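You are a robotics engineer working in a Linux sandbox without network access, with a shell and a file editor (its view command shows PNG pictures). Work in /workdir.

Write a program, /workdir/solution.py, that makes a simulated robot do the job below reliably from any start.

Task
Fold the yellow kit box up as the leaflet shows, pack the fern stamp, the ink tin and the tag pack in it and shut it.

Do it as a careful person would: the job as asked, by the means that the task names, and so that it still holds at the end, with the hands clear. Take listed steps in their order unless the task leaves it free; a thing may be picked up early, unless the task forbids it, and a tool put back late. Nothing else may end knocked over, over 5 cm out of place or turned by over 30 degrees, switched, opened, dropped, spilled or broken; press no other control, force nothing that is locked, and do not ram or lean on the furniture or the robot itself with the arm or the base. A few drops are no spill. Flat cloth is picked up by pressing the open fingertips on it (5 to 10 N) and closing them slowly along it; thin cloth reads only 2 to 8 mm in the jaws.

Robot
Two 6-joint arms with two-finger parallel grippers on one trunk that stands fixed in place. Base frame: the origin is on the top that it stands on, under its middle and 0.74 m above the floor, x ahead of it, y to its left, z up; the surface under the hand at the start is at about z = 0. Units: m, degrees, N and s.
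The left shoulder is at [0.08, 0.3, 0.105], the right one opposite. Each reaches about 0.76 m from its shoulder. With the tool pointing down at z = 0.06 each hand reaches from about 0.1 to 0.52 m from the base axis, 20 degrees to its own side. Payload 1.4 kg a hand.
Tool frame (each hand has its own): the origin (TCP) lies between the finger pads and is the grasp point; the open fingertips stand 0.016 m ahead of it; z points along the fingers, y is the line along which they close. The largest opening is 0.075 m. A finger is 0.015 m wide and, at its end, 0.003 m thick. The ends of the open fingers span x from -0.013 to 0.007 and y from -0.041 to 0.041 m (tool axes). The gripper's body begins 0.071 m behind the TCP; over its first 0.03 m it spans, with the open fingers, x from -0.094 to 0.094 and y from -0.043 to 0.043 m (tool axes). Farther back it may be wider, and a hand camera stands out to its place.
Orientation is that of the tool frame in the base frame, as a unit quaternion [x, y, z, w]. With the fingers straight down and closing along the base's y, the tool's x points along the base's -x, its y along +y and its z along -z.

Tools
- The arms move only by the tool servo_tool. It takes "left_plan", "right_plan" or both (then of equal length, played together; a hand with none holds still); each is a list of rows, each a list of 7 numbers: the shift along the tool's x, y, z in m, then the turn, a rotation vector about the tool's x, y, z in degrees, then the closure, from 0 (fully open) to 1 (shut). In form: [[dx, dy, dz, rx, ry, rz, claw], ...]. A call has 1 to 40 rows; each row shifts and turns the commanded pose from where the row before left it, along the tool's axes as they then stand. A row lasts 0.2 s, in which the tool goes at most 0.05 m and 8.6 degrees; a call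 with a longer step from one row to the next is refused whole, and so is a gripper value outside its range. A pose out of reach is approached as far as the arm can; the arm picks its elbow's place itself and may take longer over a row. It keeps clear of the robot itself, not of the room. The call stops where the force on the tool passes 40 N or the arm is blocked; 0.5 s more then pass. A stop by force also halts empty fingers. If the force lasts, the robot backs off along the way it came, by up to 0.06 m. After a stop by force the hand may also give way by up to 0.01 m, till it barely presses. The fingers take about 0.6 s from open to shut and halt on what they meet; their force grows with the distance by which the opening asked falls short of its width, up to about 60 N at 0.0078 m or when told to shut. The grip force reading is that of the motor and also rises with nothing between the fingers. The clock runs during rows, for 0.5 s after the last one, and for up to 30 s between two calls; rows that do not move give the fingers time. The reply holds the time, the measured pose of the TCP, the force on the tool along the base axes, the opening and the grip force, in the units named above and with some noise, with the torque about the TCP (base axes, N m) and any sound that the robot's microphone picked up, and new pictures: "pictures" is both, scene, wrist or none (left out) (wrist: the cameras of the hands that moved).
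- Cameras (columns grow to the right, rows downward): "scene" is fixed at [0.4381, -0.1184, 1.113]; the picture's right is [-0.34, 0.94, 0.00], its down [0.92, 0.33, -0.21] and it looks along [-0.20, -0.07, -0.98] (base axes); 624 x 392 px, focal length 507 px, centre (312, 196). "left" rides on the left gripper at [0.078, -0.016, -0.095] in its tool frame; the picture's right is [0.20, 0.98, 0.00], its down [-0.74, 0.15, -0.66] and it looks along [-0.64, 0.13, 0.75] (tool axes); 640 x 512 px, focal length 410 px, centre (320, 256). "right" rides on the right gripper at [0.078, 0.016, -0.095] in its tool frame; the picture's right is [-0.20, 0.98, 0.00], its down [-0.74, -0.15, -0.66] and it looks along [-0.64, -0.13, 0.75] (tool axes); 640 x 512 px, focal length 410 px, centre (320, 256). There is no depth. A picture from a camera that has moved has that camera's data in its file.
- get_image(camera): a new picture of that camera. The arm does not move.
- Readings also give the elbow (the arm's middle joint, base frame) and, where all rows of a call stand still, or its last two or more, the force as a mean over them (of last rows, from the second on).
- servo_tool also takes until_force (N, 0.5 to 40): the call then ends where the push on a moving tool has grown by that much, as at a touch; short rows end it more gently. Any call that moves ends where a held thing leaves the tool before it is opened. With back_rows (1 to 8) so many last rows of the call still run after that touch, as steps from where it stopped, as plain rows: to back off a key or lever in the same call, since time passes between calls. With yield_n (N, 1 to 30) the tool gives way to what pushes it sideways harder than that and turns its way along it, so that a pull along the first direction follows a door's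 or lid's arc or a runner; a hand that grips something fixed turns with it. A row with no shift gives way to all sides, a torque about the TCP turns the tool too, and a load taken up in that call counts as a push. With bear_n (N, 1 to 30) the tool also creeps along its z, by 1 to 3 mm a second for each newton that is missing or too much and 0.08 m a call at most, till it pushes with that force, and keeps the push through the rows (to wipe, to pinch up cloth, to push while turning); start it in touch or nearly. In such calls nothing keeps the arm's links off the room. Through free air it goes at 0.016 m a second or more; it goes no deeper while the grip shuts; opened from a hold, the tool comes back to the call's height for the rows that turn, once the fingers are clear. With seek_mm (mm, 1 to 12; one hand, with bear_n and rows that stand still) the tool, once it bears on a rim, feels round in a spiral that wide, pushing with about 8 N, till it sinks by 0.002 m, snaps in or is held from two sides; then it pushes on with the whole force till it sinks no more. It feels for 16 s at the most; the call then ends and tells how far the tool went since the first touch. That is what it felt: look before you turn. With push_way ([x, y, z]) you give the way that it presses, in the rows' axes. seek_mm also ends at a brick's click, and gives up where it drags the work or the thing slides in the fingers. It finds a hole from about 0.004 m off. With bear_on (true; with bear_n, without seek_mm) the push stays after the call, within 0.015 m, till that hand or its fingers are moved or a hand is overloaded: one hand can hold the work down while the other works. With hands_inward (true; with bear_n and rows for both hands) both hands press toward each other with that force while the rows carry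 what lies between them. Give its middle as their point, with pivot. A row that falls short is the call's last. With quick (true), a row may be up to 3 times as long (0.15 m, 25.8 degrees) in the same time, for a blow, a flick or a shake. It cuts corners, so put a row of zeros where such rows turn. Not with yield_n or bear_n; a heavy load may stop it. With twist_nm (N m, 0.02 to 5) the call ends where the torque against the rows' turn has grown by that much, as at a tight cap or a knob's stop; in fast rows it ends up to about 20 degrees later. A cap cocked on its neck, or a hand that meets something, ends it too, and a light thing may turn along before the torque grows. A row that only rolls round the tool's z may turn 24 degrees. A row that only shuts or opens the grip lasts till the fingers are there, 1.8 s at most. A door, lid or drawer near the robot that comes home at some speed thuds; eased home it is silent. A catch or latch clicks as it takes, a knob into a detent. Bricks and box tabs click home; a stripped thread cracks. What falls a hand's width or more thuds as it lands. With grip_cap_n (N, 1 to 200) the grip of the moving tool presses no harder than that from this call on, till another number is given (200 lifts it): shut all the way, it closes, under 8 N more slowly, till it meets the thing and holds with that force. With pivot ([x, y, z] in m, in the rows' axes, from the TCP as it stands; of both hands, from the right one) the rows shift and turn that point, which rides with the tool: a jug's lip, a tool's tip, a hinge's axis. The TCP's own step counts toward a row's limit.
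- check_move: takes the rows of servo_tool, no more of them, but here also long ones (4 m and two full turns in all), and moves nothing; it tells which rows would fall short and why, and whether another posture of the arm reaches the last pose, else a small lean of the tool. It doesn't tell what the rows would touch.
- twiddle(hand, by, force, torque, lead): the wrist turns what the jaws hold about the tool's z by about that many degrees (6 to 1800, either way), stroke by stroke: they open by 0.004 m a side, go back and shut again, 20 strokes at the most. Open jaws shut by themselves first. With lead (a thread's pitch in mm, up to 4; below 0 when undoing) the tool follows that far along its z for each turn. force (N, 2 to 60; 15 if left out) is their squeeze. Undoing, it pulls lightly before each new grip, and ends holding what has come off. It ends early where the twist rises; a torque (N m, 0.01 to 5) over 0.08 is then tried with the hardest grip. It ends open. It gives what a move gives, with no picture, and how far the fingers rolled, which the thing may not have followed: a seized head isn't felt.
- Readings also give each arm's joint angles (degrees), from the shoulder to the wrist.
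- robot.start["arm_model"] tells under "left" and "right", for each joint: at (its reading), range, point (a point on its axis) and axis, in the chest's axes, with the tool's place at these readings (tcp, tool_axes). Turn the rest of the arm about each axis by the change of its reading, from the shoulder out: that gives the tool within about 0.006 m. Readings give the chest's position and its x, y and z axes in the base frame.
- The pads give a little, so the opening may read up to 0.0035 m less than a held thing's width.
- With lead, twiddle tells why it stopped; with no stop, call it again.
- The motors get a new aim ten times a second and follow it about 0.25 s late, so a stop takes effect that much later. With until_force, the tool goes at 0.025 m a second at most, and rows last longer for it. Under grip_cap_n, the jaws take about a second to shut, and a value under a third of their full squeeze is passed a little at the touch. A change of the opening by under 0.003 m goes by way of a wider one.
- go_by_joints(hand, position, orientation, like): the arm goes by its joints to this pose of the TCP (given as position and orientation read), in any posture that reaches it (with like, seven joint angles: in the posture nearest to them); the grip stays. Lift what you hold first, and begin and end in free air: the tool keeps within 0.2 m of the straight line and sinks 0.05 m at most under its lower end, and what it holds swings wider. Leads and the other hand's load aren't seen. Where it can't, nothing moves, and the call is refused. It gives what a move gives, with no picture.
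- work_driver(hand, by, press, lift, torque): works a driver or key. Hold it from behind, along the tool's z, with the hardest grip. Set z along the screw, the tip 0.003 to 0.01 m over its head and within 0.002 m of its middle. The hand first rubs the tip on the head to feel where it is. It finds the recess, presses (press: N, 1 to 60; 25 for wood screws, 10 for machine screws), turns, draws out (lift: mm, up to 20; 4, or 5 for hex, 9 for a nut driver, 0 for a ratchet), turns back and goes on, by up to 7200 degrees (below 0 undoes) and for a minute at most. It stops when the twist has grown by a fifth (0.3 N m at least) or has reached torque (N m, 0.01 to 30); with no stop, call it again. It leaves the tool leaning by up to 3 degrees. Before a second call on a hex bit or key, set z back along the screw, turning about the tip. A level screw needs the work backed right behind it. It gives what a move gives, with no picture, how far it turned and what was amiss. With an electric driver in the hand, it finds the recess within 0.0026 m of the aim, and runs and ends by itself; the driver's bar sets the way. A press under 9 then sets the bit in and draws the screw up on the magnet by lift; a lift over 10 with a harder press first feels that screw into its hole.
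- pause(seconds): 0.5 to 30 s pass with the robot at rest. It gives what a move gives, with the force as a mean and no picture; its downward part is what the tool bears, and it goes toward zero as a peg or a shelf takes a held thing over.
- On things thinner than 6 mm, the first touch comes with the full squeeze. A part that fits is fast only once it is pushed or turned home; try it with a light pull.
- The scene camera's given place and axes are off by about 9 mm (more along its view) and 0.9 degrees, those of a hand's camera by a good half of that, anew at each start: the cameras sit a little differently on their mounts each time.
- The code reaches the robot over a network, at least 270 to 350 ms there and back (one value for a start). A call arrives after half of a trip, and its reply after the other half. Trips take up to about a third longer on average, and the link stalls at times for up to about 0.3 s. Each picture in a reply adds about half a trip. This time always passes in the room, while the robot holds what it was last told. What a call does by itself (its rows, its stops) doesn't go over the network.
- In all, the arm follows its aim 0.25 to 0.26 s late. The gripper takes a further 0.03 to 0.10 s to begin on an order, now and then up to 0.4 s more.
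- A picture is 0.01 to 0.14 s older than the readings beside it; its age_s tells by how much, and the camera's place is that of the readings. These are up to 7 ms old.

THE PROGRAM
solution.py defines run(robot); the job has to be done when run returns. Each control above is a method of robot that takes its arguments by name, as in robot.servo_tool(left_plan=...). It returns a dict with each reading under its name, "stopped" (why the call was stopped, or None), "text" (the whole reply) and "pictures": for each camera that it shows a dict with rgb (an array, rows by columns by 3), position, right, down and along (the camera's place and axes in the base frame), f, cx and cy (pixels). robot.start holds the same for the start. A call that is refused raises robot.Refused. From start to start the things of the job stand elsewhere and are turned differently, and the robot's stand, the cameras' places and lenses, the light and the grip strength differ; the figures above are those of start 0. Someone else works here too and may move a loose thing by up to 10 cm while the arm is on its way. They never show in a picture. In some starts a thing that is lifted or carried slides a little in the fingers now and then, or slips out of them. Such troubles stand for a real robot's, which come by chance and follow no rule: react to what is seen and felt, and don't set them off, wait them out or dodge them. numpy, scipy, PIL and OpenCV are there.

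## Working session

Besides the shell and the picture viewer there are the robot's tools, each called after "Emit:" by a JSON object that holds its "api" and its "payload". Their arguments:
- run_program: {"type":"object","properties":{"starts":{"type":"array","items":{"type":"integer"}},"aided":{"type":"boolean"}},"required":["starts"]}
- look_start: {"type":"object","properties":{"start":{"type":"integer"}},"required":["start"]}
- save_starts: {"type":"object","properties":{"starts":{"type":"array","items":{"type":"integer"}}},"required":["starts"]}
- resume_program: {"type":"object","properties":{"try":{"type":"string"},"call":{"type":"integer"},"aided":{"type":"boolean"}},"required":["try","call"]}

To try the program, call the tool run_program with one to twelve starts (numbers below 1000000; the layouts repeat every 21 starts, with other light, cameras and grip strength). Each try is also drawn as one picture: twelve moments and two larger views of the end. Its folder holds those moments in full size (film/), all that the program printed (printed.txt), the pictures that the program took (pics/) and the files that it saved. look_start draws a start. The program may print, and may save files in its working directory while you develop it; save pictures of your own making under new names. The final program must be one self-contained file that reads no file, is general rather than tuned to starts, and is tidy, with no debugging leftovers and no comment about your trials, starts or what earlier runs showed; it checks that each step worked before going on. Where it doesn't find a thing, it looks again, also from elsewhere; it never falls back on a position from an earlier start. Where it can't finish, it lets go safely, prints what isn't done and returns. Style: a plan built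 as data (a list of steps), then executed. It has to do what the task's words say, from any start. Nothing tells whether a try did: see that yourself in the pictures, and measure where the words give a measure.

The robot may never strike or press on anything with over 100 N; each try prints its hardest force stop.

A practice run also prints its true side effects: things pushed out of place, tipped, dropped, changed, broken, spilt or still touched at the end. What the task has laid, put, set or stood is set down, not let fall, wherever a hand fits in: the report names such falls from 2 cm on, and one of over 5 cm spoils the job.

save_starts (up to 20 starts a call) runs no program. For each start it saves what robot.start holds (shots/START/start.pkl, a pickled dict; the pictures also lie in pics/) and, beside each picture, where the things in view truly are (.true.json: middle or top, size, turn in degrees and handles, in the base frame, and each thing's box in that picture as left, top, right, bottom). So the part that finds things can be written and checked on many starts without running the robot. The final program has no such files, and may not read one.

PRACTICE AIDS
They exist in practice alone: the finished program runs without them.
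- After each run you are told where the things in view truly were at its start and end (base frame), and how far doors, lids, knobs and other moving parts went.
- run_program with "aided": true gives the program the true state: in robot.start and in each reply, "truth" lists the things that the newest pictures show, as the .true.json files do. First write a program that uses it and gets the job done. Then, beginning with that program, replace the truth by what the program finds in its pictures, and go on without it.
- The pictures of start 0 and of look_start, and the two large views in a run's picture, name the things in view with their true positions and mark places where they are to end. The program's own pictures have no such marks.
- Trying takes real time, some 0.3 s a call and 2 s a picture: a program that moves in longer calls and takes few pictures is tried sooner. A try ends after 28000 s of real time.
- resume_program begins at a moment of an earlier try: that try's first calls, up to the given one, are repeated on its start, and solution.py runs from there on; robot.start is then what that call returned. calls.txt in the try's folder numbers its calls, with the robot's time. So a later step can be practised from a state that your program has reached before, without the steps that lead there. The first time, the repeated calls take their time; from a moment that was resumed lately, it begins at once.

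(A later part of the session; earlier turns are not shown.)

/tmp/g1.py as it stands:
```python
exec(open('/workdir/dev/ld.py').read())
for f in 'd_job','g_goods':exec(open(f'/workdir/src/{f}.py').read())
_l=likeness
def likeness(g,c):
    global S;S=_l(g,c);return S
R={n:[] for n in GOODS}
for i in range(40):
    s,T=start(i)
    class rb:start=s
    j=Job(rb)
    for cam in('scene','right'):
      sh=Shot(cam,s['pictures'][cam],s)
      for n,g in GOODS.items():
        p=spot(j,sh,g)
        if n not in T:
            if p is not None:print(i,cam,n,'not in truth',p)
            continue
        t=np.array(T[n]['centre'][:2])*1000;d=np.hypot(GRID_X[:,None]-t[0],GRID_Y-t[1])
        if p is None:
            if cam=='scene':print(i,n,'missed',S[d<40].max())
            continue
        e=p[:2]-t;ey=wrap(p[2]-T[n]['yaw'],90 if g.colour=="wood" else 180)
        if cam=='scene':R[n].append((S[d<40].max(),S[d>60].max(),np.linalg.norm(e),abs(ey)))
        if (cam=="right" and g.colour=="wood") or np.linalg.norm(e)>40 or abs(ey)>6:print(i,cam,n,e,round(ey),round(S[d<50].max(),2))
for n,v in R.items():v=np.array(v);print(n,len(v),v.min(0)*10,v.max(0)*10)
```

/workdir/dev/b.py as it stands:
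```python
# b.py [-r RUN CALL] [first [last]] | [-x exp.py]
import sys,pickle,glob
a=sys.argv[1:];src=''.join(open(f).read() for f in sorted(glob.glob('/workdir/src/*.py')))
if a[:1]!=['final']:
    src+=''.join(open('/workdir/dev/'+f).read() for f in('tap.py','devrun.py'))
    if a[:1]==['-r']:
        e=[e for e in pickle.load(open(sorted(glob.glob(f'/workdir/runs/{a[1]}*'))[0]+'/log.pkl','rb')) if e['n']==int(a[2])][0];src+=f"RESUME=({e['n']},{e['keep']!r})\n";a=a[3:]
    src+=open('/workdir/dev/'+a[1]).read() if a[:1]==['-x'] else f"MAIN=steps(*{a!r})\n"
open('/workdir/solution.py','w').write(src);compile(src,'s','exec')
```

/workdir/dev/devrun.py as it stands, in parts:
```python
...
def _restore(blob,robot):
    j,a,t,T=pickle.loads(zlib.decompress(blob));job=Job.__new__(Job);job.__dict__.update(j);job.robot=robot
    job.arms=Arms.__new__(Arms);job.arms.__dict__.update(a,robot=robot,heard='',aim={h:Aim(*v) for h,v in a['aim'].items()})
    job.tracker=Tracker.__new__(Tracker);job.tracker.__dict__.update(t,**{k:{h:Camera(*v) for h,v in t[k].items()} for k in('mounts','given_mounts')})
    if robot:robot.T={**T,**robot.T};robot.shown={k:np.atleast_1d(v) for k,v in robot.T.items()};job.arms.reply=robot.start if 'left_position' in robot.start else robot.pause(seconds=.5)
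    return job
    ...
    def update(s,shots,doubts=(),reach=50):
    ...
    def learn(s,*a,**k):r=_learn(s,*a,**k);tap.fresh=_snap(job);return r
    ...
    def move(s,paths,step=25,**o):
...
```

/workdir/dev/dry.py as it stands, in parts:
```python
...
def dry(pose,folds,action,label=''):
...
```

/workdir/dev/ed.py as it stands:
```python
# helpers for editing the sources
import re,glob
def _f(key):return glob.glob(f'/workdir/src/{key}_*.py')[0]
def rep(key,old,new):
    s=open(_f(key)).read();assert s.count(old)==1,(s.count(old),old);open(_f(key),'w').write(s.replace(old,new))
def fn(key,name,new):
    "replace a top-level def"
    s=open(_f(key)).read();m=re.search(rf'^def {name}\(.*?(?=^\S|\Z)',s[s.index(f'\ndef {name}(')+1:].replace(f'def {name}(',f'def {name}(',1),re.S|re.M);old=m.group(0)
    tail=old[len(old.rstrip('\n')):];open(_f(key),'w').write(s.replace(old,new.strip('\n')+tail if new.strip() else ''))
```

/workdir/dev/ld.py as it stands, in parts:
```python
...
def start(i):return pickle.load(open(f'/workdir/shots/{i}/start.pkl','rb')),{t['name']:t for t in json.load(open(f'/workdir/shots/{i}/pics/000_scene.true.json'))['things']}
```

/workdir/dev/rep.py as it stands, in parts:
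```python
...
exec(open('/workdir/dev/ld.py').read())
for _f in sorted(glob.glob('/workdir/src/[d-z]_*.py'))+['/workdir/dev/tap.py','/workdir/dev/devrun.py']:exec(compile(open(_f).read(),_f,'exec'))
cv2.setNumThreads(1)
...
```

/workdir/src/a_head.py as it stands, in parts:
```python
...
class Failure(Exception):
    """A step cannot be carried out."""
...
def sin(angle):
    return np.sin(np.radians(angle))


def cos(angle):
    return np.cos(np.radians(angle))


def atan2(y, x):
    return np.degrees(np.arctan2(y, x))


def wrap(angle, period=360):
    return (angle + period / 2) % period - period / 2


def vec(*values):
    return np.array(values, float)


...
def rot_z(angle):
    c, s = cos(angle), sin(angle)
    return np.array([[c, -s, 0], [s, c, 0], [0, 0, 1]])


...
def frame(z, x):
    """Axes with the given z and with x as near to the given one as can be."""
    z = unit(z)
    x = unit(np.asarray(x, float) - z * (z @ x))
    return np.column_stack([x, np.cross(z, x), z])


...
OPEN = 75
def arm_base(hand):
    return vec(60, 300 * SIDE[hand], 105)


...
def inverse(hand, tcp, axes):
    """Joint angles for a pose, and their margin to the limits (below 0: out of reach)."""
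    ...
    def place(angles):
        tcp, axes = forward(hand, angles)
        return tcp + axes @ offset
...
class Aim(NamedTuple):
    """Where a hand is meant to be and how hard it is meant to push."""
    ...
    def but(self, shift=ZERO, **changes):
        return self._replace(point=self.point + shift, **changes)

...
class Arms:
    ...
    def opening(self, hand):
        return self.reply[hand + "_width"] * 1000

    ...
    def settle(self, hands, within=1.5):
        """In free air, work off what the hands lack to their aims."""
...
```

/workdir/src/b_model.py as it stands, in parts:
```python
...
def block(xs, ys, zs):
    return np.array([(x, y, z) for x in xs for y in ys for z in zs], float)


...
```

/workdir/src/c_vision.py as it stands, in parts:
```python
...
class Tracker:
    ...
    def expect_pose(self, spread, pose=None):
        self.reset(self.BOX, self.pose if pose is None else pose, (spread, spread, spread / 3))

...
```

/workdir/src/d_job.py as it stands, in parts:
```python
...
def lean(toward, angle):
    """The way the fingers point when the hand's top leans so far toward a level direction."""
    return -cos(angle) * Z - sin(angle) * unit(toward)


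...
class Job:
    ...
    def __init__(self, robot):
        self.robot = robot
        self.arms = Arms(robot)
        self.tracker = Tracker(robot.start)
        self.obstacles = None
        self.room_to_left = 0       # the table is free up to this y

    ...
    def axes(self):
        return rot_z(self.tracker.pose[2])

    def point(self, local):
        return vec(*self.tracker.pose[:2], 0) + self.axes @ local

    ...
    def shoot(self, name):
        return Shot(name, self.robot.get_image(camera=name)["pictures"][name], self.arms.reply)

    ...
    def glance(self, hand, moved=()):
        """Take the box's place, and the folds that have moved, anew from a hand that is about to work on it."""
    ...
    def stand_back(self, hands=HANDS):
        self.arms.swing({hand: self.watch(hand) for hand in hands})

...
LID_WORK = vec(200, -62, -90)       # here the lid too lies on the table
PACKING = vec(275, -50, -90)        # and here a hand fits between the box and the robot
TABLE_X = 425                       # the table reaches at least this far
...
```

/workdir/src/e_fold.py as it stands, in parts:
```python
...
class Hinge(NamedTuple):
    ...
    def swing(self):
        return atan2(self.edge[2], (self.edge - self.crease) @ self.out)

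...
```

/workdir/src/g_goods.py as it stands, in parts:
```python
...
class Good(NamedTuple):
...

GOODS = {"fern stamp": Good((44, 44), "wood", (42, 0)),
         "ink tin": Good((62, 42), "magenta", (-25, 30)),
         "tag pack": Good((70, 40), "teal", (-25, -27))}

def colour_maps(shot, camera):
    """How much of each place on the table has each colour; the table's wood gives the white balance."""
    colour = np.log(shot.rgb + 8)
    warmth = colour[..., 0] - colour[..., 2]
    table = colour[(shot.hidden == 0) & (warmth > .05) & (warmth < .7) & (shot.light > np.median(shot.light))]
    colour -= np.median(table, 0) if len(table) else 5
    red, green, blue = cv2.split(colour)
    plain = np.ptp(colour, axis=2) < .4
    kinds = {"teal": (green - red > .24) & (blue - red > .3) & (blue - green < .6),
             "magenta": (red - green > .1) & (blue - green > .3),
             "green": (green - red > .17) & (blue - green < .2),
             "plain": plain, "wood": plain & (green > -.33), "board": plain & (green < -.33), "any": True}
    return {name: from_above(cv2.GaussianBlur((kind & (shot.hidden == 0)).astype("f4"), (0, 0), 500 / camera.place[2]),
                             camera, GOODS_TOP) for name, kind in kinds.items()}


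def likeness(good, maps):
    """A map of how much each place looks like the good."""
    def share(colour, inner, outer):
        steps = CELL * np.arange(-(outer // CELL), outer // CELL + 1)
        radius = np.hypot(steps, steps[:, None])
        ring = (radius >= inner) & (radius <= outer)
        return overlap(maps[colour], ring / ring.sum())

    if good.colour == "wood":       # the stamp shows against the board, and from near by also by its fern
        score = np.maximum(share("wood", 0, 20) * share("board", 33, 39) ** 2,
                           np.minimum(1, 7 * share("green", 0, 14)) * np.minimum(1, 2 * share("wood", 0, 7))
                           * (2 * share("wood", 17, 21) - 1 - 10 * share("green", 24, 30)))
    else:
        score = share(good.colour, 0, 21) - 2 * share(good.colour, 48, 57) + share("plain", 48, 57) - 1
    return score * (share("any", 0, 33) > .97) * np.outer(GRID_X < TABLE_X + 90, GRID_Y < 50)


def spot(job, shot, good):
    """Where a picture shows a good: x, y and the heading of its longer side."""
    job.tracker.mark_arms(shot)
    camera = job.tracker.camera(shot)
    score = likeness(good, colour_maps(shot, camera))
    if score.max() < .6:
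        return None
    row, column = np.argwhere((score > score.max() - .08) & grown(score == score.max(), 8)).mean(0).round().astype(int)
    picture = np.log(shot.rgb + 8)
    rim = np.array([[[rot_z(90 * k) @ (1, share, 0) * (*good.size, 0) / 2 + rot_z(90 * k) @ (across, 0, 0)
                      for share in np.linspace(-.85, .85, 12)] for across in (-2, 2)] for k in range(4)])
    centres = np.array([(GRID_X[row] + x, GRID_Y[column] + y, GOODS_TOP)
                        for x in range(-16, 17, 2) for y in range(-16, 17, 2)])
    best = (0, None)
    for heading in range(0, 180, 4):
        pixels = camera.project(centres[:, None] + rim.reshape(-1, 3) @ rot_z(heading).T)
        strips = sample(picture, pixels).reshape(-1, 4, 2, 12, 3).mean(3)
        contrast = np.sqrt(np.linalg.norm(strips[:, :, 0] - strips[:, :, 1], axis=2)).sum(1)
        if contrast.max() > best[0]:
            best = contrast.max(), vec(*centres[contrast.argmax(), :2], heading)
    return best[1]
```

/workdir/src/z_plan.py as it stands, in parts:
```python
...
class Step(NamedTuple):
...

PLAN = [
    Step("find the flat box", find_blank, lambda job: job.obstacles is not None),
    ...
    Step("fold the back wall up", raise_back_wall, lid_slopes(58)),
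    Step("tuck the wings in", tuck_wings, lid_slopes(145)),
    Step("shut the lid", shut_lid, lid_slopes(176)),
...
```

View /workdir/v/m.png

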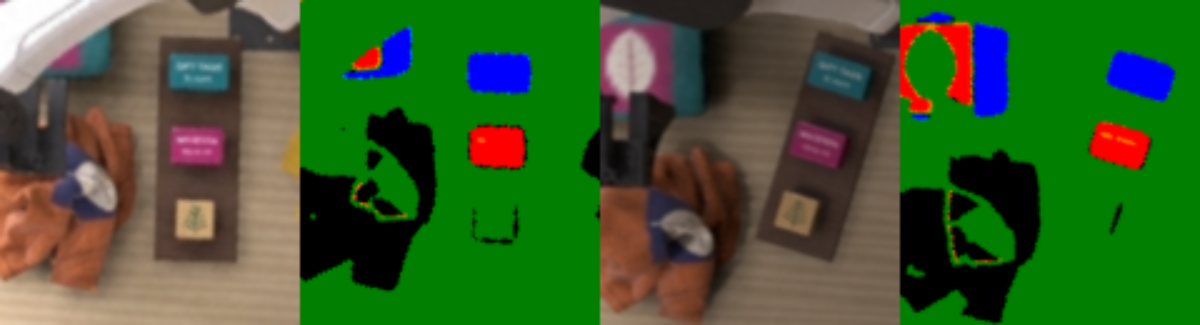

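```bash
cd /workdir; python3 - <<'E'
exec(open('/workdir/dev/ed.py').read())
rep('g','''             "plain": plain, "wood": plain & (green > -.33), "board": plain & (green < -.33), "any": True}''',
'''             "wood": plain & (green > -.33) & ~card, "ground": plain & (green < -.33) | card, "any": True}''')
rep('g','''    plain = np.ptp(colour, axis=2) < .4
''','''    plain, card = np.ptp(colour, axis=2) < .4, shot.yellow > .9
''')
rep('g','share("board", 33, 39)','share("ground", 33, 39)')
rep('g','''share(good.colour, 0, 21) - 2 * share(good.colour, 48, 57) + share("plain", 48, 57) - 1''','''share(good.colour, 0, 21) - 2 * share(good.colour, 48, 57) - 1 + share("wood", 48, 57) \\
            + share("ground", 48, 57) - 2 * np.minimum(share("teal", 0, 30), share("magenta", 0, 30))''')
rep('g','the stamp shows against the board, and','the stamp shows against the board or the box, and')
rep('g','(42, 0))','(-37, 2))');rep('g','(-25, 30))','(34, 29))');rep('g','(-25, -27))','(33, -25))')
rep('g','if score.max() < .6:','if score.max() < .55:')
open('/workdir/src/g_goods.py','a').write('''

def find_good(job, good):
    """Look for a good from above, and failing that with the hand's camera from place to place."""
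    found = spot(job, job.shoot("scene"), good)
    for x, y, heading in ((330, -200, -100), (330, -400, -110), (260, -540, -130), (260, -330, 125)):
        if found is None:
            job.arms.swing({"right": Aim(vec(x, y, 150), frame(-Z, rot_z(heading)[:, 0]), OPEN)})
            found = spot(job, job.shoot("right"), good)
    if found is None:
        raise Failure("it is not to be seen")
    return found


def grasp_of(good, found):
    """An aim across the good that keeps the hand's camera clear of its arm, and how far it leans from the camera."""
    headings = found[2] + np.arange(0, 360, 90 if good.size[0] == good.size[1] else 180)
    for slant in (-8, 0, 8, 16, 24, 32):
        for heading in sorted(headings, key=lambda heading: abs(wrap(heading + 100))):
            side = rot_z(heading)[:, 0]
            aim = Aim(vec(*found[:2], 9), frame(lean(-side, slant), side), OPEN)
            camera = aim.tcp + aim.axes @ (98, 16, -105) - arm_base("right")
            if inverse("right", aim.tcp, aim.axes)[1] > 6 and np.hypot(*camera[:2]) > 106:
                return aim, slant
    raise Failure("it lies where the hand cannot take it")


def pick_up(job, good):
    arms, hand = job.arms, "right"
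    found = find_good(job, good)
    for _ in range(4):
        aim, slant = grasp_of(good, found)
        arms.swing({hand: aim.but(-85 * aim.axes[:, 2])})
        before, found = found, spot(job, job.shoot(hand), good)
        if found is None:
            found = find_good(job, good)
        elif np.linalg.norm((found - before)[:2]) < 15:
            break
    aim, slant = grasp_of(good, found)
    aim = aim.but(opening=good.size[1] + 24)
    arms.swing({hand: aim.but(32 * Z)})
    arms.settle([hand], 2)
    arms.move({hand: [aim] + [aim.but(squeeze=True)] * 6}, step=14, grip_cap_n=30)
    arms.move({hand: aim.but(34 * Z, squeeze=True)}, step=14)
    return slant


def pack(job, attempt, name):
    arms, hand, good = job.arms, "right", GOODS[name]

    def over(x, y, height, held=True, press=0):
        pointing = lean(-X, min(slant, 16 if good.place[0] > 0 else -6))
        return job.aim((x, y, height), pointing, X, good.size[1] + 9, force=-press * Z, squeeze=held)

    def check_hold():
        if abs(arms.opening(hand) - good.size[1]) > 6:
            raise Failure("it is not in the hand")

    slant = pick_up(job, good)
    check_hold()
    arms.swing({hand: over(150, 15, 45)})
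    check_hold()
    arms.move({hand: [over(145, 10, 68), over(*good.place, 68)]}, step=18)
    check_hold()
    job.glance(hand)
    arms.move({hand: over(*good.place, 58)})
    arms.settle([hand], 2)
    arms.move({hand: [over(*good.place, 12), over(*good.place, 7), over(*good.place, 5, press=2)]}, step=12)
    arms.move({hand: [over(*good.place, 6, False)] * 4 + [over(*good.place, 60, False)]}, step=16)
    arms.move({hand: over(*good.place, 100, False).but(opening=OPEN)})
    shot = job.shoot(hand)
    job.tracker.expect_pose(5)
    job.learn([shot])
    found = spot(job, shot, good)
    job.stand_back([hand])
    if found is None:
        raise Failure("it is not to be seen in the box")
    corners = block(*np.outer(good.size, (-.5, .5)), [0]) @ rot_z(found[2]).T + (*found[:2], 0)
    if (np.abs((corners - job.point(7 * Y)) @ job.axes) < (79, 66, 1)).all():
        job.packed.add(name)
''')
rep('d','''        self.room_to_left = 0 ''','''        self.packed = set()
        self.room_to_left = 0 ''')
rep('z','''    Step("tuck the wings in"''','''    packing("fern stamp"),
    packing("ink tin"),
    packing("tag pack"),
    Step("tuck the wings in"''')
rep('z','''PLAN = [''','''def packing(name):
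    return Step(f"pack the {name}", pack, lambda job: name in job.packed, (name,), 5)


PLAN = [''')
s=open('/workdir/dev/devrun.py').read().replace("job.__dict__.update(j);","job.__dict__.update({'packed':set(),**j});");open('/workdir/dev/devrun.py','w').write(s)
E
python3 /tmp/g1.py | grep -v "missed -\?0.0$"; python3 dev/b.py;  cat > /tmp/a.py <<'E'
exec(open('/workdir/dev/dry.py').read())
for i in range(21):
  s,T=start(i);b=T['goods board']
  for k,n in enumerate(GOODS):
    p=vec(*(np.array(b['centre'][:2])*1000+(1-k)*88*vec(sin(b['yaw']),-cos(b['yaw']))),b['yaw'])
    if n in T:p=vec(*np.array(T[n]['centre'][:2])*1000,T[n]['yaw'])
    spot=lambda *a:p
    def go(j):j.shoot=lambda n:0;j.learn=lambda *a:1;j.arms.opening=lambda h:42;pack(j,0,n)
    a,sl=grasp_of(GOODS[n],p)
    dry((275,-50,-90),{},go,f'{i} {n} {p} sl {sl} cam {atan2(*a.axes[1::-1,0]):.0f}')
E
python3 /tmp/a.py | sed 's/(275, -50, -90)//' | grep -v "sl -8 cam -[0-9]* *$"
```

```text
5 right fern stamp [-1.  6.] 1 0.94
6 scene tag pack [41. -5.] 1 1.0
7 right fern stamp [ 5. -3.] 0 0.98
10 right fern stamp [-8.  6.] -4 0.96
26 ink tin missed 0.5391173
26 right fern stamp [2. 3.] 1 0.92
28 ink tin missed 0.26573798
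28 right fern stamp [ 5. -3.] 2 0.92
31 right fern stamp [-6.  0.] -4 0.92
fern stamp 34 [ 9.5  2.8 30.   0. ] [ 10.    5.  384.7  20. ]
ink tin 34 [ 9.8  0.  20.   0. ] [ 10.    5.5 394.6  20. ]
tag pack 38 [ 5.5  0.  22.4  0. ] [ 10.    5.8 413.   30. ]
0 fern stamp [ 366. -485.   89.] sl -8 cam 179  pack arms 9 lfingroot-rbody; stand_back arms 25 lfingroot-rbody
0 ink tin [ 278. -484.   89.] sl -8 cam 89  
0 tag pack [ 190. -483.   89.] sl -8 cam 89  pack camr 111 
1 fern stamp [ 327. -405.  101.] sl -8 cam -169  pack arms 9 lfingroot-rbody; stand_back arms 25 lfingroot-rbody
1 ink tin [ 240. -422.  101.] sl -8 cam 101  pack camr 108 
1 tag pack [ 154. -438.  101.] sl 8 cam 101  pick_up camr 110 ; pack camr 97 ; pack arms 11 lfingroot-rfore
2 fern stamp [ 325. -439.   84.] sl -8 cam -96  pack arms 9 lfingroot-rbody; stand_back arms 25 lfingroot-rbody
2 ink tin [ 237. -429.   84.] sl -8 cam 84  pack camr 106 
2 tag pack [ 150. -420.   84.] sl -8 cam 84  pick_up camr 104 ; pack camr 65 
3 fern stamp [ 338. -431.   91.] sl -8 cam -179  pack arms 9 lfingroot-rbody; stand_back arms 25 lfingroot-rbody
3 ink tin [ 250. -433.   91.] sl -8 cam 91  
3 tag pack [ 162. -435.   91.] sl -8 cam 91  pick_up camr 103 ; pack camr 76 
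4 fern stamp [ 355. -437.   76.] sl -8 cam -104  pack arms 9 lfingroot-rbody; stand_back arms 25 lfingroot-rbody
5 fern stamp [ 439. -330.   85.] sl -8 cam -95  pack arms 9 lfingroot-rbody; stand_back arms 25 lfingroot-rbody
6 fern stamp [ 337. -471.   87.] sl -8 cam 177  pack arms 9 lfingroot-rbody; stand_back arms 25 lfingroot-rbody
6 ink tin [ 249. -465.   87.] sl -8 cam 87  
6 tag pack [ 161. -460.   87.] sl -8 cam 87  pick_up camr 111 ; pack camr 89 
7 fern stamp [ 378. -389.   90.] sl -8 cam -90  pack arms 9 lfingroot-rbody; stand_back arms 25 lfingroot-rbody
7 tag pack [ 202. -390.   90.] sl -8 cam 90  pack camr 83 
8 fern stamp [ 346. -433.   84.] sl -8 cam -96  pack arms 9 lfingroot-rbody; stand_back arms 25 lfingroot-rbody
8 ink tin [ 258. -424.   84.] sl -8 cam 84  
8 tag pack [ 171. -414.   84.] sl -8 cam 84  pack camr 75 
9 fern stamp [ 301. -481.   72.] sl -8 cam -108  pack arms 9 lfingroot-rbody; stand_back arms 25 lfingroot-rbody
9 ink tin [ 217. -455.   72.] sl -8 cam 72  pack camr 106 
9 tag pack [ 133. -428.   72.] sl -8 cam 72  pack camr 66 
10 fern stamp [ 402. -389.   90.] sl -8 cam -90  pack arms 9 lfingroot-rbody; stand_back arms 25 lfingroot-rbody
10 tag pack [ 226. -389.   90.] sl -8 cam 90  pack camr 92 
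11 fern stamp [ 327. -436.   90.] sl -8 cam 180  pack arms 9 lfingroot-rbody; stand_back arms 25 lfingroot-rbody
11 ink tin [ 239. -437.   90.] sl -8 cam 90  pack camr 112 
11 tag pack [ 151. -437.   90.] sl -8 cam 90  pick_up camr 97 ; pack camr 73 
12 fern stamp [ 371. -436.   90.] sl -8 cam -90  pack arms 9 lfingroot-rbody; stand_back arms 25 lfingroot-rbody
12 ink tin [ 283. -436.   90.] sl -8 cam 90  
12 tag pack [ 195. -435.   90.] sl -8 cam 90  pack camr 91 
13 fern stamp [ 335. -438.   88.] sl -8 cam -92  pack arms 9 lfingroot-rbody; stand_back arms 25 lfingroot-rbody
13 ink tin [ 247. -435.   88.] sl -8 cam 88  
13 tag pack [ 159. -432.   88.] sl -8 cam 88  pick_up camr 105 ; pack camr 73 
14 fern stamp [ 349. -435.   92.] sl -8 cam -178  pack arms 9 lfingroot-rbody; stand_back arms 25 lfingroot-rbody
14 ink tin [ 261. -438.   92.] sl -8 cam 92  
14 tag pack [ 173. -442.   92.] sl -8 cam 92  pick_up camr 109 ; pack camr 84 
15 fern stamp [ 382. -492.   89.] sl -8 cam 179  pack arms 9 lfingroot-rbody; stand_back arms 25 lfingroot-rbody
15 ink tin [ 294. -490.   89.] sl -8 cam 89  
15 tag pack [ 206. -488.   89.] sl -8 cam 89  
16 fern stamp [ 303. -438.   89.] sl -8 cam 179  pack arms 9 lfingroot-rbody; stand_back arms 25 lfingroot-rbody
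16 ink tin [ 215. -436.   89.] sl -8 cam 89  pack camr 102 
16 tag pack [ 127. -434.   89.] sl 16 cam 89  pick_up camr 112 ; pack camr 101 ; pack arms -9 lfingroot-rfore; pack leanr -2 ; stand_back arms 32 lbody-rwrist
17 fern stamp [ 306. -429.   92.] sl -8 cam -178  pack arms 9 lfingroot-rbody; stand_back arms 25 lfingroot-rbody
17 ink tin [ 218. -433.   92.] sl -8 cam 92  pack camr 102 
17 tag pack [ 130. -436.   92.] sl 16 cam 92  pack camr 103 ; pack arms -9 lfingroot-rfore; pack leanr -2 ; stand_back arms 32 lbody-rwrist
18 fern stamp [ 339. -434.   91.] sl -8 cam -179  pack arms 9 lfingroot-rbody; stand_back arms 25 lfingroot-rbody
18 ink tin [ 251. -435.   91.] sl -8 cam 91  
18 tag pack [ 163. -436.   91.] sl -8 cam 91  pick_up camr 103 ; pack camr 77 
19 fern stamp [ 364. -483.   89.] sl -8 cam 179  pack arms 9 lfingroot-rbody; stand_back arms 25 lfingroot-rbody
19 ink tin [ 276. -482.   89.] sl -8 cam 89  
19 tag pack [ 188. -481.   89.] sl -8 cam 89  pack camr 109 
20 fern stamp [ 339. -431.   95.] sl -8 cam -175  pack arms 9 lfingroot-rbody; stand_back arms 25 lfingroot-rbody
20 ink tin [ 251. -438.   95.] sl -8 cam 95  
20 tag pack [ 163. -446.   95.] sl -8 cam 95  pick_up camr 99 ; pack camr 83 
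```

```bash
cd /workdir; wc -l src/*.py; cat src/g_goods.py; cat src/z_plan.py
```

```text
  319 src/a_head.py
  134 src/b_model.py
  412 src/c_vision.py
  239 src/d_job.py
  252 src/e_fold.py
  121 src/f_lid.py
  153 src/g_goods.py
   79 src/z_plan.py
 1709 total


# ---------------------------------------------------------------- packing

GOODS_TOP = 23      # as they lie on their board


class Good(NamedTuple):
    size: tuple         # the longer side first
    colour: str
    place: tuple        # in the box


GOODS = {"fern stamp": Good((44, 44), "wood", (-37, 2)),
         "ink tin": Good((62, 42), "magenta", (34, 29)),
         "tag pack": Good((70, 40), "teal", (33, -25))}


def colour_maps(shot, camera):
    """How much of each place on the table has each colour; the table's wood gives the white balance."""
    colour = np.log(shot.rgb + 8)
    warmth = colour[..., 0] - colour[..., 2]
    table = colour[(shot.hidden == 0) & (warmth > .05) & (warmth < .7) & (shot.light > np.median(shot.light))]
    colour -= np.median(table, 0) if len(table) else 5
    red, green, blue = cv2.split(colour)
    plain, card = np.ptp(colour, axis=2) < .4, shot.yellow > .9
    kinds = {"teal": (green - red > .24) & (blue - red > .3) & (blue - green < .6),
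             "magenta": (red - green > .1) & (blue - green > .3),
             "green": (green - red > .17) & (blue - green < .2),
             "wood": plain & (green > -.33) & ~card, "ground": plain & (green < -.33) | card, "any": True}
    return {name: from_above(cv2.GaussianBlur((kind & (shot.hidden == 0)).astype("f4"), (0, 0), 500 / camera.place[2]),
                             camera, GOODS_TOP) for name, kind in kinds.items()}


def likeness(good, maps):
    """A map of how much each place looks like the good."""
    def share(colour, inner, outer):
        steps = CELL * np.arange(-(outer // CELL), outer // CELL + 1)
        radius = np.hypot(steps, steps[:, None])
        ring = (radius >= inner) & (radius <= outer)
        return overlap(maps[colour], ring / ring.sum())

    if good.colour == "wood":       # the stamp shows against the board or the box, and from near by also by its fern
        score = np.maximum(share("wood", 0, 20) * share("ground", 33, 39) ** 2,
                           np.minimum(1, 7 * share("green", 0, 14)) * np.minimum(1, 2 * share("wood", 0, 7))
                           * (2 * share("wood", 17, 21) - 1 - 10 * share("green", 24, 30)))
    else:
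        score = share(good.colour, 0, 21) - 2 * share(good.colour, 48, 57) - 1 + share("wood", 48, 57) \
            + share("ground", 48, 57) - 2 * np.minimum(share("teal", 0, 30), share("magenta", 0, 30))
    return score * (share("any", 0, 33) > .97) * np.outer(GRID_X < TABLE_X + 90, GRID_Y < 50)


def spot(job, shot, good):
    """Where a picture shows a good: x, y and the heading of its longer side."""
    job.tracker.mark_arms(shot)
    camera = job.tracker.camera(shot)
    score = likeness(good, colour_maps(shot, camera))
    if score.max() < .55:
        return None
    row, column = np.argwhere((score > score.max() - .08) & grown(score == score.max(), 8)).mean(0).round().astype(int)
    picture = np.log(shot.rgb + 8)
    rim = np.array([[[rot_z(90 * k) @ (1, share, 0) * (*good.size, 0) / 2 + rot_z(90 * k) @ (across, 0, 0)
                      for share in np.linspace(-.85, .85, 12)] for across in (-2, 2)] for k in range(4)])
    centres = np.array([(GRID_X[row] + x, GRID_Y[column] + y, GOODS_TOP)
                        for x in range(-16, 17, 2) for y in range(-16, 17, 2)])
    best = (0, None)
    for heading in range(0, 180, 4):
        pixels = camera.project(centres[:, None] + rim.reshape(-1, 3) @ rot_z(heading).T)
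        strips = sample(picture, pixels).reshape(-1, 4, 2, 12, 3).mean(3)
        contrast = np.sqrt(np.linalg.norm(strips[:, :, 0] - strips[:, :, 1], axis=2)).sum(1)
        if contrast.max() > best[0]:
            best = contrast.max(), vec(*centres[contrast.argmax(), :2], heading)
    return best[1]


def find_good(job, good):
    """Look for a good from above, and failing that with the hand's camera from place to place."""
    found = spot(job, job.shoot("scene"), good)
    for x, y, heading in ((330, -200, -100), (330, -400, -110), (260, -540, -130), (260, -330, 125)):
        if found is None:
            job.arms.swing({"right": Aim(vec(x, y, 150), frame(-Z, rot_z(heading)[:, 0]), OPEN)})
            found = spot(job, job.shoot("right"), good)
    if found is None:
        raise Failure("it is not to be seen")
    return found


def grasp_of(good, found):
    """An aim across the good that keeps the hand's camera clear of its arm, and how far it leans from the camera."""
    headings = found[2] + np.arange(0, 360, 90 if good.size[0] == good.size[1] else 180)
    for slant in (-8, 0, 8, 16, 24, 32):
        for heading in sorted(headings, key=lambda heading: abs(wrap(heading + 100))):
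            side = rot_z(heading)[:, 0]
            aim = Aim(vec(*found[:2], 9), frame(lean(-side, slant), side), OPEN)
            camera = aim.tcp + aim.axes @ (98, 16, -105) - arm_base("right")
            if inverse("right", aim.tcp, aim.axes)[1] > 6 and np.hypot(*camera[:2]) > 106:
                return aim, slant
    raise Failure("it lies where the hand cannot take it")


def pick_up(job, good):
    arms, hand = job.arms, "right"
    found = find_good(job, good)
    for _ in range(4):
        aim, slant = grasp_of(good, found)
        arms.swing({hand: aim.but(-85 * aim.axes[:, 2])})
        before, found = found, spot(job, job.shoot(hand), good)
        if found is None:
            found = find_good(job, good)
        elif np.linalg.norm((found - before)[:2]) < 15:
            break
    aim, slant = grasp_of(good, found)
    aim = aim.but(opening=good.size[1] + 24)
    arms.swing({hand: aim.but(32 * Z)})
    arms.settle([hand], 2)
    arms.move({hand: [aim] + [aim.but(squeeze=True)] * 6}, step=14, grip_cap_n=30)
    arms.move({hand: aim.but(34 * Z, squeeze=True)}, step=14)
    return slant


def pack(job, attempt, name):
    arms, hand, good = job.arms, "right", GOODS[name]

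    def over(x, y, height, held=True, press=0):
        pointing = lean(-X, min(slant, 16 if good.place[0] > 0 else -6))
        return job.aim((x, y, height), pointing, X, good.size[1] + 9, force=-press * Z, squeeze=held)

    def check_hold():
        if abs(arms.opening(hand) - good.size[1]) > 6:
            raise Failure("it is not in the hand")

    slant = pick_up(job, good)
    check_hold()
    arms.swing({hand: over(150, 15, 45)})
    check_hold()
    arms.move({hand: [over(145, 10, 68), over(*good.place, 68)]}, step=18)
    check_hold()
    job.glance(hand)
    arms.move({hand: over(*good.place, 58)})
    arms.settle([hand], 2)
    arms.move({hand: [over(*good.place, 12), over(*good.place, 7), over(*good.place, 5, press=2)]}, step=12)
    arms.move({hand: [over(*good.place, 6, False)] * 4 + [over(*good.place, 60, False)]}, step=16)
    arms.move({hand: over(*good.place, 100, False).but(opening=OPEN)})
    shot = job.shoot(hand)
    job.tracker.expect_pose(5)
    job.learn([shot])
    found = spot(job, shot, good)
    job.stand_back([hand])
    if found is None:
        raise Failure("it is not to be seen in the box")
    corners = block(*np.outer(good.size, (-.5, .5)), [0]) @ rot_z(found[2]).T + (*found[:2], 0)
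    if (np.abs((corners - job.point(7 * Y)) @ job.axes) < (79, 66, 1)).all():
        job.packed.add(name)

# ---------------------------------------------------------------- the plan

class Step(NamedTuple):
    name: str
    action: object          # action(job, attempt, *arguments)
    done: object            # done(job)
    arguments: tuple = ()
    tries: int = 3


def folded(angle, *names):
    return lambda job: all(job.folds[name] >= angle for name in names)


def lid_slopes(angle):
    return lambda job: lid_folds(job).sum() >= angle


def placing(name, goal, room):
    return Step(name, place_box, lambda job: lies_at(job, goal, room), (goal, room))


def folding_ear(name):
    return Step(f"fold the {name} in", fold_ear, folded(76, name), (name,))


def packing(name):
    return Step(f"pack the {name}", pack, lambda job: name in job.packed, (name,), 5)


PLAN = [
    Step("find the flat box", find_blank, lambda job: job.obstacles is not None),
    Step("fold the right side up", fold_side, folded(84, "right side"), ("right", hold_from_afar), 4),
    placing("turn the box to face the robot", WORK, 235),
    Step("fold the left side up", fold_side, folded(84, "left side"), ("left", hold_from_side), 4),
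    folding_ear("left front ear"),
    folding_ear("left back ear"),
    placing("make room for the right hand", WORK, 0),
    folding_ear("right front ear"),
    folding_ear("right back ear"),
    Step("crease the top of the front wall", crease_wall_top, folded(45, "inner wall")),
    Step("fold the front wall up", raise_front_wall, folded(42, "front wall")),
    Step("roll the front wall over", roll_over, folded(82, "front wall")),
    placing("draw the lid onto the table", LID_WORK, 225),
    Step("crease the flap", fold_flap, folded(86, "flap")),
    Step("crease the left wing", fold_wing, folded(52, "left wing"), ("left",)),
    Step("crease the right wing", fold_wing, folded(52, "right wing"), ("right",)),
    Step("lift the lid", lift_lid, lid_slopes(20)),
    placing("make room before the box", PACKING, 160),
    Step("fold the back wall up", raise_back_wall, lid_slopes(58)),
    packing("fern stamp"),
    packing("ink tin"),
    packing("tag pack"),
    Step("tuck the wings in", tuck_wings, lid_slopes(145)),
    Step("shut the lid", shut_lid, lid_slopes(176)),
]


def carry_out(job, step):
    for attempt in range(step.tries):
        if step.done(job):
            return True
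        try:
            step.action(job, attempt, *step.arguments)
        except (Failure, job.robot.Refused) as failure:
            print(f"{step.name}: {failure}")
            job.let_go()
            with suppress(Failure):
                job.inspect()
    return step.done(job)


def run(robot):
    job = Job(robot)
    for number, step in enumerate(PLAN):
        if not carry_out(job, step):
            print("Not done:", "; ".join(step.name for step in PLAN[number:]))
            return
```

```bash
cd /workdir; cat src/f_lid.py; cat /tmp/a.py; cat dev/dry.py
```

```text
def fold_flap(job, attempt):
    away = hold_down(job, "left", (-33, 162), rot_x(18) @ lean(-X, 35), -X, 0, 22)
    hinge = Hinge(job, "right", ("flap",), FLAP_Y * Y, Y, FLAP_DEPTH, X, 25, 10)
    hinge.lift_edge(15)     # in line with the holding hand, or the box would turn
    hinge._replace(crease=vec(45, FLAP_Y, 0), aside=30).fold(154 + 4 * attempt, 5.5)
    job.stand_back(["right"])
    job.arms.move(away)
    job.inspect({"flap": 96}, [sweep("flap", range(0, 120, 4))])


def fold_wing(job, attempt, side):
    name, out = side + " wing", SIGN[side] * X
    hinge = Hinge(job, side, (name,), WING_X * out + 196 * Y, out, WING_DEPTH, -Y)
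    job.arms.swing({side: hinge.at(0, 15, below=-75)})
    away = hold_from_side(job, OTHER[side], 190)
    hinge.fold(114 + 5 * attempt, 4)
    job.arms.move(away)
    job.stand_back([OTHER[side]])
    job.inspect({name: 65}, [sweep(name, range(0, 112, 4))])


def on_lid(wall, lid, reach, depth):
    """A point so far along the lid from its crease and so far inside it."""
    return BACK_Y * Y + CARD / 2 * Z + rot_x(wall) @ ((LID_Y - BACK_Y) * Y + rot_x(lid) @ (0, reach, depth))


def lid_folds(job):
    return vec(job.folds["back wall"], job.folds["lid"])


def inspect_lid(job, wall, lid):
    job.inspect({"back wall": wall, "lid": lid}, [[
        {"back wall": wall, "lid": lid} for wall in range(0, 91, 6) for lid in range(max(0, wall - 36), min(wall + 19, 100), 6)]])


def behind_lid(job, wall, lid, gap=0, rise=0, push=0, thrust=0):
    """An aim for the closed right hand: behind the lid's far end, or on its face once it leans over the box."""
    slope = wall + lid
    point = on_lid(wall, lid, FLAP_Y - LID_Y - np.interp(slope, (80, 100, 180), (0, 16, 36)), -CARD / 2)
    point += (0, gap + 3 * (slope < 150), rise - np.interp(slope, (0, 30, 80, 100), (0, 16, 16, 0)))
    return job.aim(point, rot_x(-min(8, slope / 12)) @ lean(X, 22), X, force=rot_x(slope) @ (0, -thrust, push))


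def lift_lid(job, attempt):
    """Rub the lid's far end up off the table."""
    arms, hand = job.arms, "right"

    def at(slope, **more):
        return behind_lid(job, .6 * slope, .4 * slope, **more)

    away = hold_down(job, "left", (-36, -10), rot_x(10) @ lean(-X, 33), -X, 0, 18)
    arms.swing({hand: at(0, gap=15, rise=80)})
    job.glance(hand)
    arms.move({hand: at(0, gap=15, rise=10)})
    arms.settle([hand], 2.5)
    arms.move({hand: [at(0, gap=11, rise=2)] + [
        at(slope, rise=np.interp(slope, (0, 30, 80), (2, 11, 4)), push=min(1, slope / 8), thrust=4 - slope / 25)
        for slope in (0, 0, 4, *range(10, 81, 10))]}, step=9)
    arms.wait(3)
    arms.move({hand: [at(slope, gap=6) for slope in (65, 50, 35)] + [at(25, gap=25), at(35, gap=25, rise=70)]}, step=14)
    arms.move(away)
    inspect_lid(job, 20, 12)


def raise_back_wall(job, attempt):
    """Push the lid over till the back wall stands; the left fingers, on the table, keep the box from sliding off."""
    arms, hand = job.arms, "right"
    away = hold_down(job, "left", (0, FRONT_Y - 11), rot_x(14) @ lean(-X, 33), -X, 0, 12)
    arms.swing({hand: behind_lid(job, *lid_folds(job), -10, 70).but(job.axes @ X * 60)})
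    job.glance(hand)
    start = lid_folds(job)
    arms.move({hand: [behind_lid(job, *start, 24, 55), behind_lid(job, *start, 18)]})
    arms.settle([hand], 4)
    arms.move({hand: [behind_lid(job, *folds, push=.8) for folds in np.linspace(start, (90, 35), 10)]}, step=10)
    arms.wait(4)
    arms.move({hand: [behind_lid(job, *folds, 5) for folds in np.linspace((80, 32), (42, 18), 5)]
               + [behind_lid(job, 42, 18, 20, 10).but(job.axes @ X * x) for x in (0, 130)]}, step=14)
    arms.move(away)
    inspect_lid(job, 48, 20)


def tuck_wings(job, attempt):
    """Squeeze both wings in and draw the lid down by them; their spring against the side walls then holds it."""
    arms = job.arms

    def by_wings(folds, wing, gap=0, squeeze=0):
        point = on_lid(*folds, 106, 24 * sin(wing))
        return {hand: job.aim(point + (WING_X + 3 + 24 * cos(wing) + gap) * out,
                              rot_x(8) @ lean(out, 34), -Y - .3 * out, force=-squeeze * out)
                for hand, out in zip(HANDS, (-X, X))}

    def follow(*stages, step=25):
        arms.move({hand: [stage[hand] for stage in stages] for hand in HANDS}, step)

    arms.swing(by_wings(lid_folds(job), 60, 50))
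    for hand in HANDS:
        job.glance(hand)
    start = lid_folds(job)
    follow(by_wings(start, 60, 12))
    arms.settle(HANDS, 2)
    follow(by_wings(start, 80, 0, .5), by_wings(start, 100, 0, 3), by_wings(start, 100, 0, 3), step=6)
    follow(*[by_wings(folds, 100, 0, 3) for folds in ((48, 38), (54, 46), (60, 54), (68, 62), (74, 72), (80, 80))
             if sum(folds) > start.sum()], step=7)
    arms.wait(3)
    follow(by_wings((80, 80), 88), by_wings((80, 80), 88, 25), by_wings((70, 60), 88, 50), step=12)
    job.tracker.expect_folds({"left wing": 87, "right wing": 87}, 3)
    inspect_lid(job, 80, 78)


def shut_lid(job, attempt):
    arms, hand = job.arms, "right"
    arms.swing({hand: behind_lid(job, *lid_folds(job), rise=50)})
    arms.heard = ""
    arms.move({hand: [behind_lid(job, *lid_folds(job), rise=5), behind_lid(job, 80, 88, push=2),
                      behind_lid(job, 84, 90, push=3), behind_lid(job, 90, 90, push=4, thrust=-1.5),
                      behind_lid(job, 90, 91, push=6, thrust=-3)]}, step=6)
    arms.wait(5)
    arms.move({hand: [behind_lid(job, 90, 90, push=2), behind_lid(job, 90, 90, rise=8), behind_lid(job, 90, 90, rise=90)]}, step=10)
    inspect_lid(job, 90, 90)
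exec(open('/workdir/dev/dry.py').read())
for i in range(21):
  s,T=start(i);b=T['goods board']
  for k,n in enumerate(GOODS):
    p=vec(*(np.array(b['centre'][:2])*1000+(1-k)*88*vec(sin(b['yaw']),-cos(b['yaw']))),b['yaw'])
    if n in T:p=vec(*np.array(T[n]['centre'][:2])*1000,T[n]['yaw'])
    spot=lambda *a:p
    def go(j):j.shoot=lambda n:0;j.learn=lambda *a:1;j.arms.opening=lambda h:42;pack(j,0,n)
    a,sl=grasp_of(GOODS[n],p)
    dry((275,-50,-90),{},go,f'{i} {n} {p} sl {sl} cam {atan2(*a.axes[1::-1,0]):.0f}')
# kinematic dry run: dry(pose,folds,fn)
exec(open('/workdir/dev/cl.py').read())
def dry(pose,folds,action,label=''):
    job=Job(S);A=job.arms;T=job.tracker;T.expect_pose(1,vec(*pose));T.expect_folds(folds);W={};job.room_to_left=400
    job.glance=lambda *a,**k:None;A.settle=lambda *a,**k:None;A.wait=lambda s:None;A.actual=lambda h:A.aim[h].point;A.opening=lambda h:3
    def insp(expected=None,doubts=(),**k):job.stand_back();T.expect_folds(expected or {})
    job.inspect=insp
    def play(rows,goals,options):
        tag=[f.function for f in inspect.stack(0)[1:] if f.function not in('move','swing')][0];A.aim.update(goals)
        def note(k,v,lim,txt=''):
            if v<min(lim,W.get((tag,k),(999,))[0]):W[tag,k]=(round(v),txt)
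        for h,g in goals.items():note('lean'+h[0],-np.linalg.norm(rotvec_of(forward(h,g.but(force=ZERO).joints(h))[1].T@g.axes)),-2)
        n=max(map(len,rows.values()))
        for i in sorted({*range(n-1,-1,-max(2,n//6))}):
            for h in HANDS:
                if h in rows:A.joints[h]=rows[h][i][0];A.jaws[h]=rows[h][i][1]
                q=A.aim[h].but(force=ZERO).joints(h) if np.linalg.norm(A.aim[h].force)>4 else A.joints[h]
                S.d.qpos[S.qa[h]]=np.radians(q-SM.Q0);S.d.qpos[S.fa[h]]=A.jaws[h]/2000
                p,R=forward(h,q);c=p+R@(98,-16*SIDE[h],-105)
                if c[2]<220:note('cam'+h[0],np.linalg.norm((c-arm_base(h))[:2]),112)
            mujoco.mj_kinematics(S.m,S.d);d=dist(G['l'],G['r']);note('arms',d[0],42,d[1]+'-'+d[2]);d=dist(G['l']+G['r'],G['m']);note('mast',d[0],42,d[1])
    for h in HANDS:A.aim[h]=job.watch(h);A.joints[h]=A.aim[h].joints(h)
    A._play=play
    try:action(job)
    except Failure as e:print('FAIL',e)
    print(label,pose,'; '.join(f'{a} {b} {v[0]} {v[1]}' for (a,b),v in W.items()))
```

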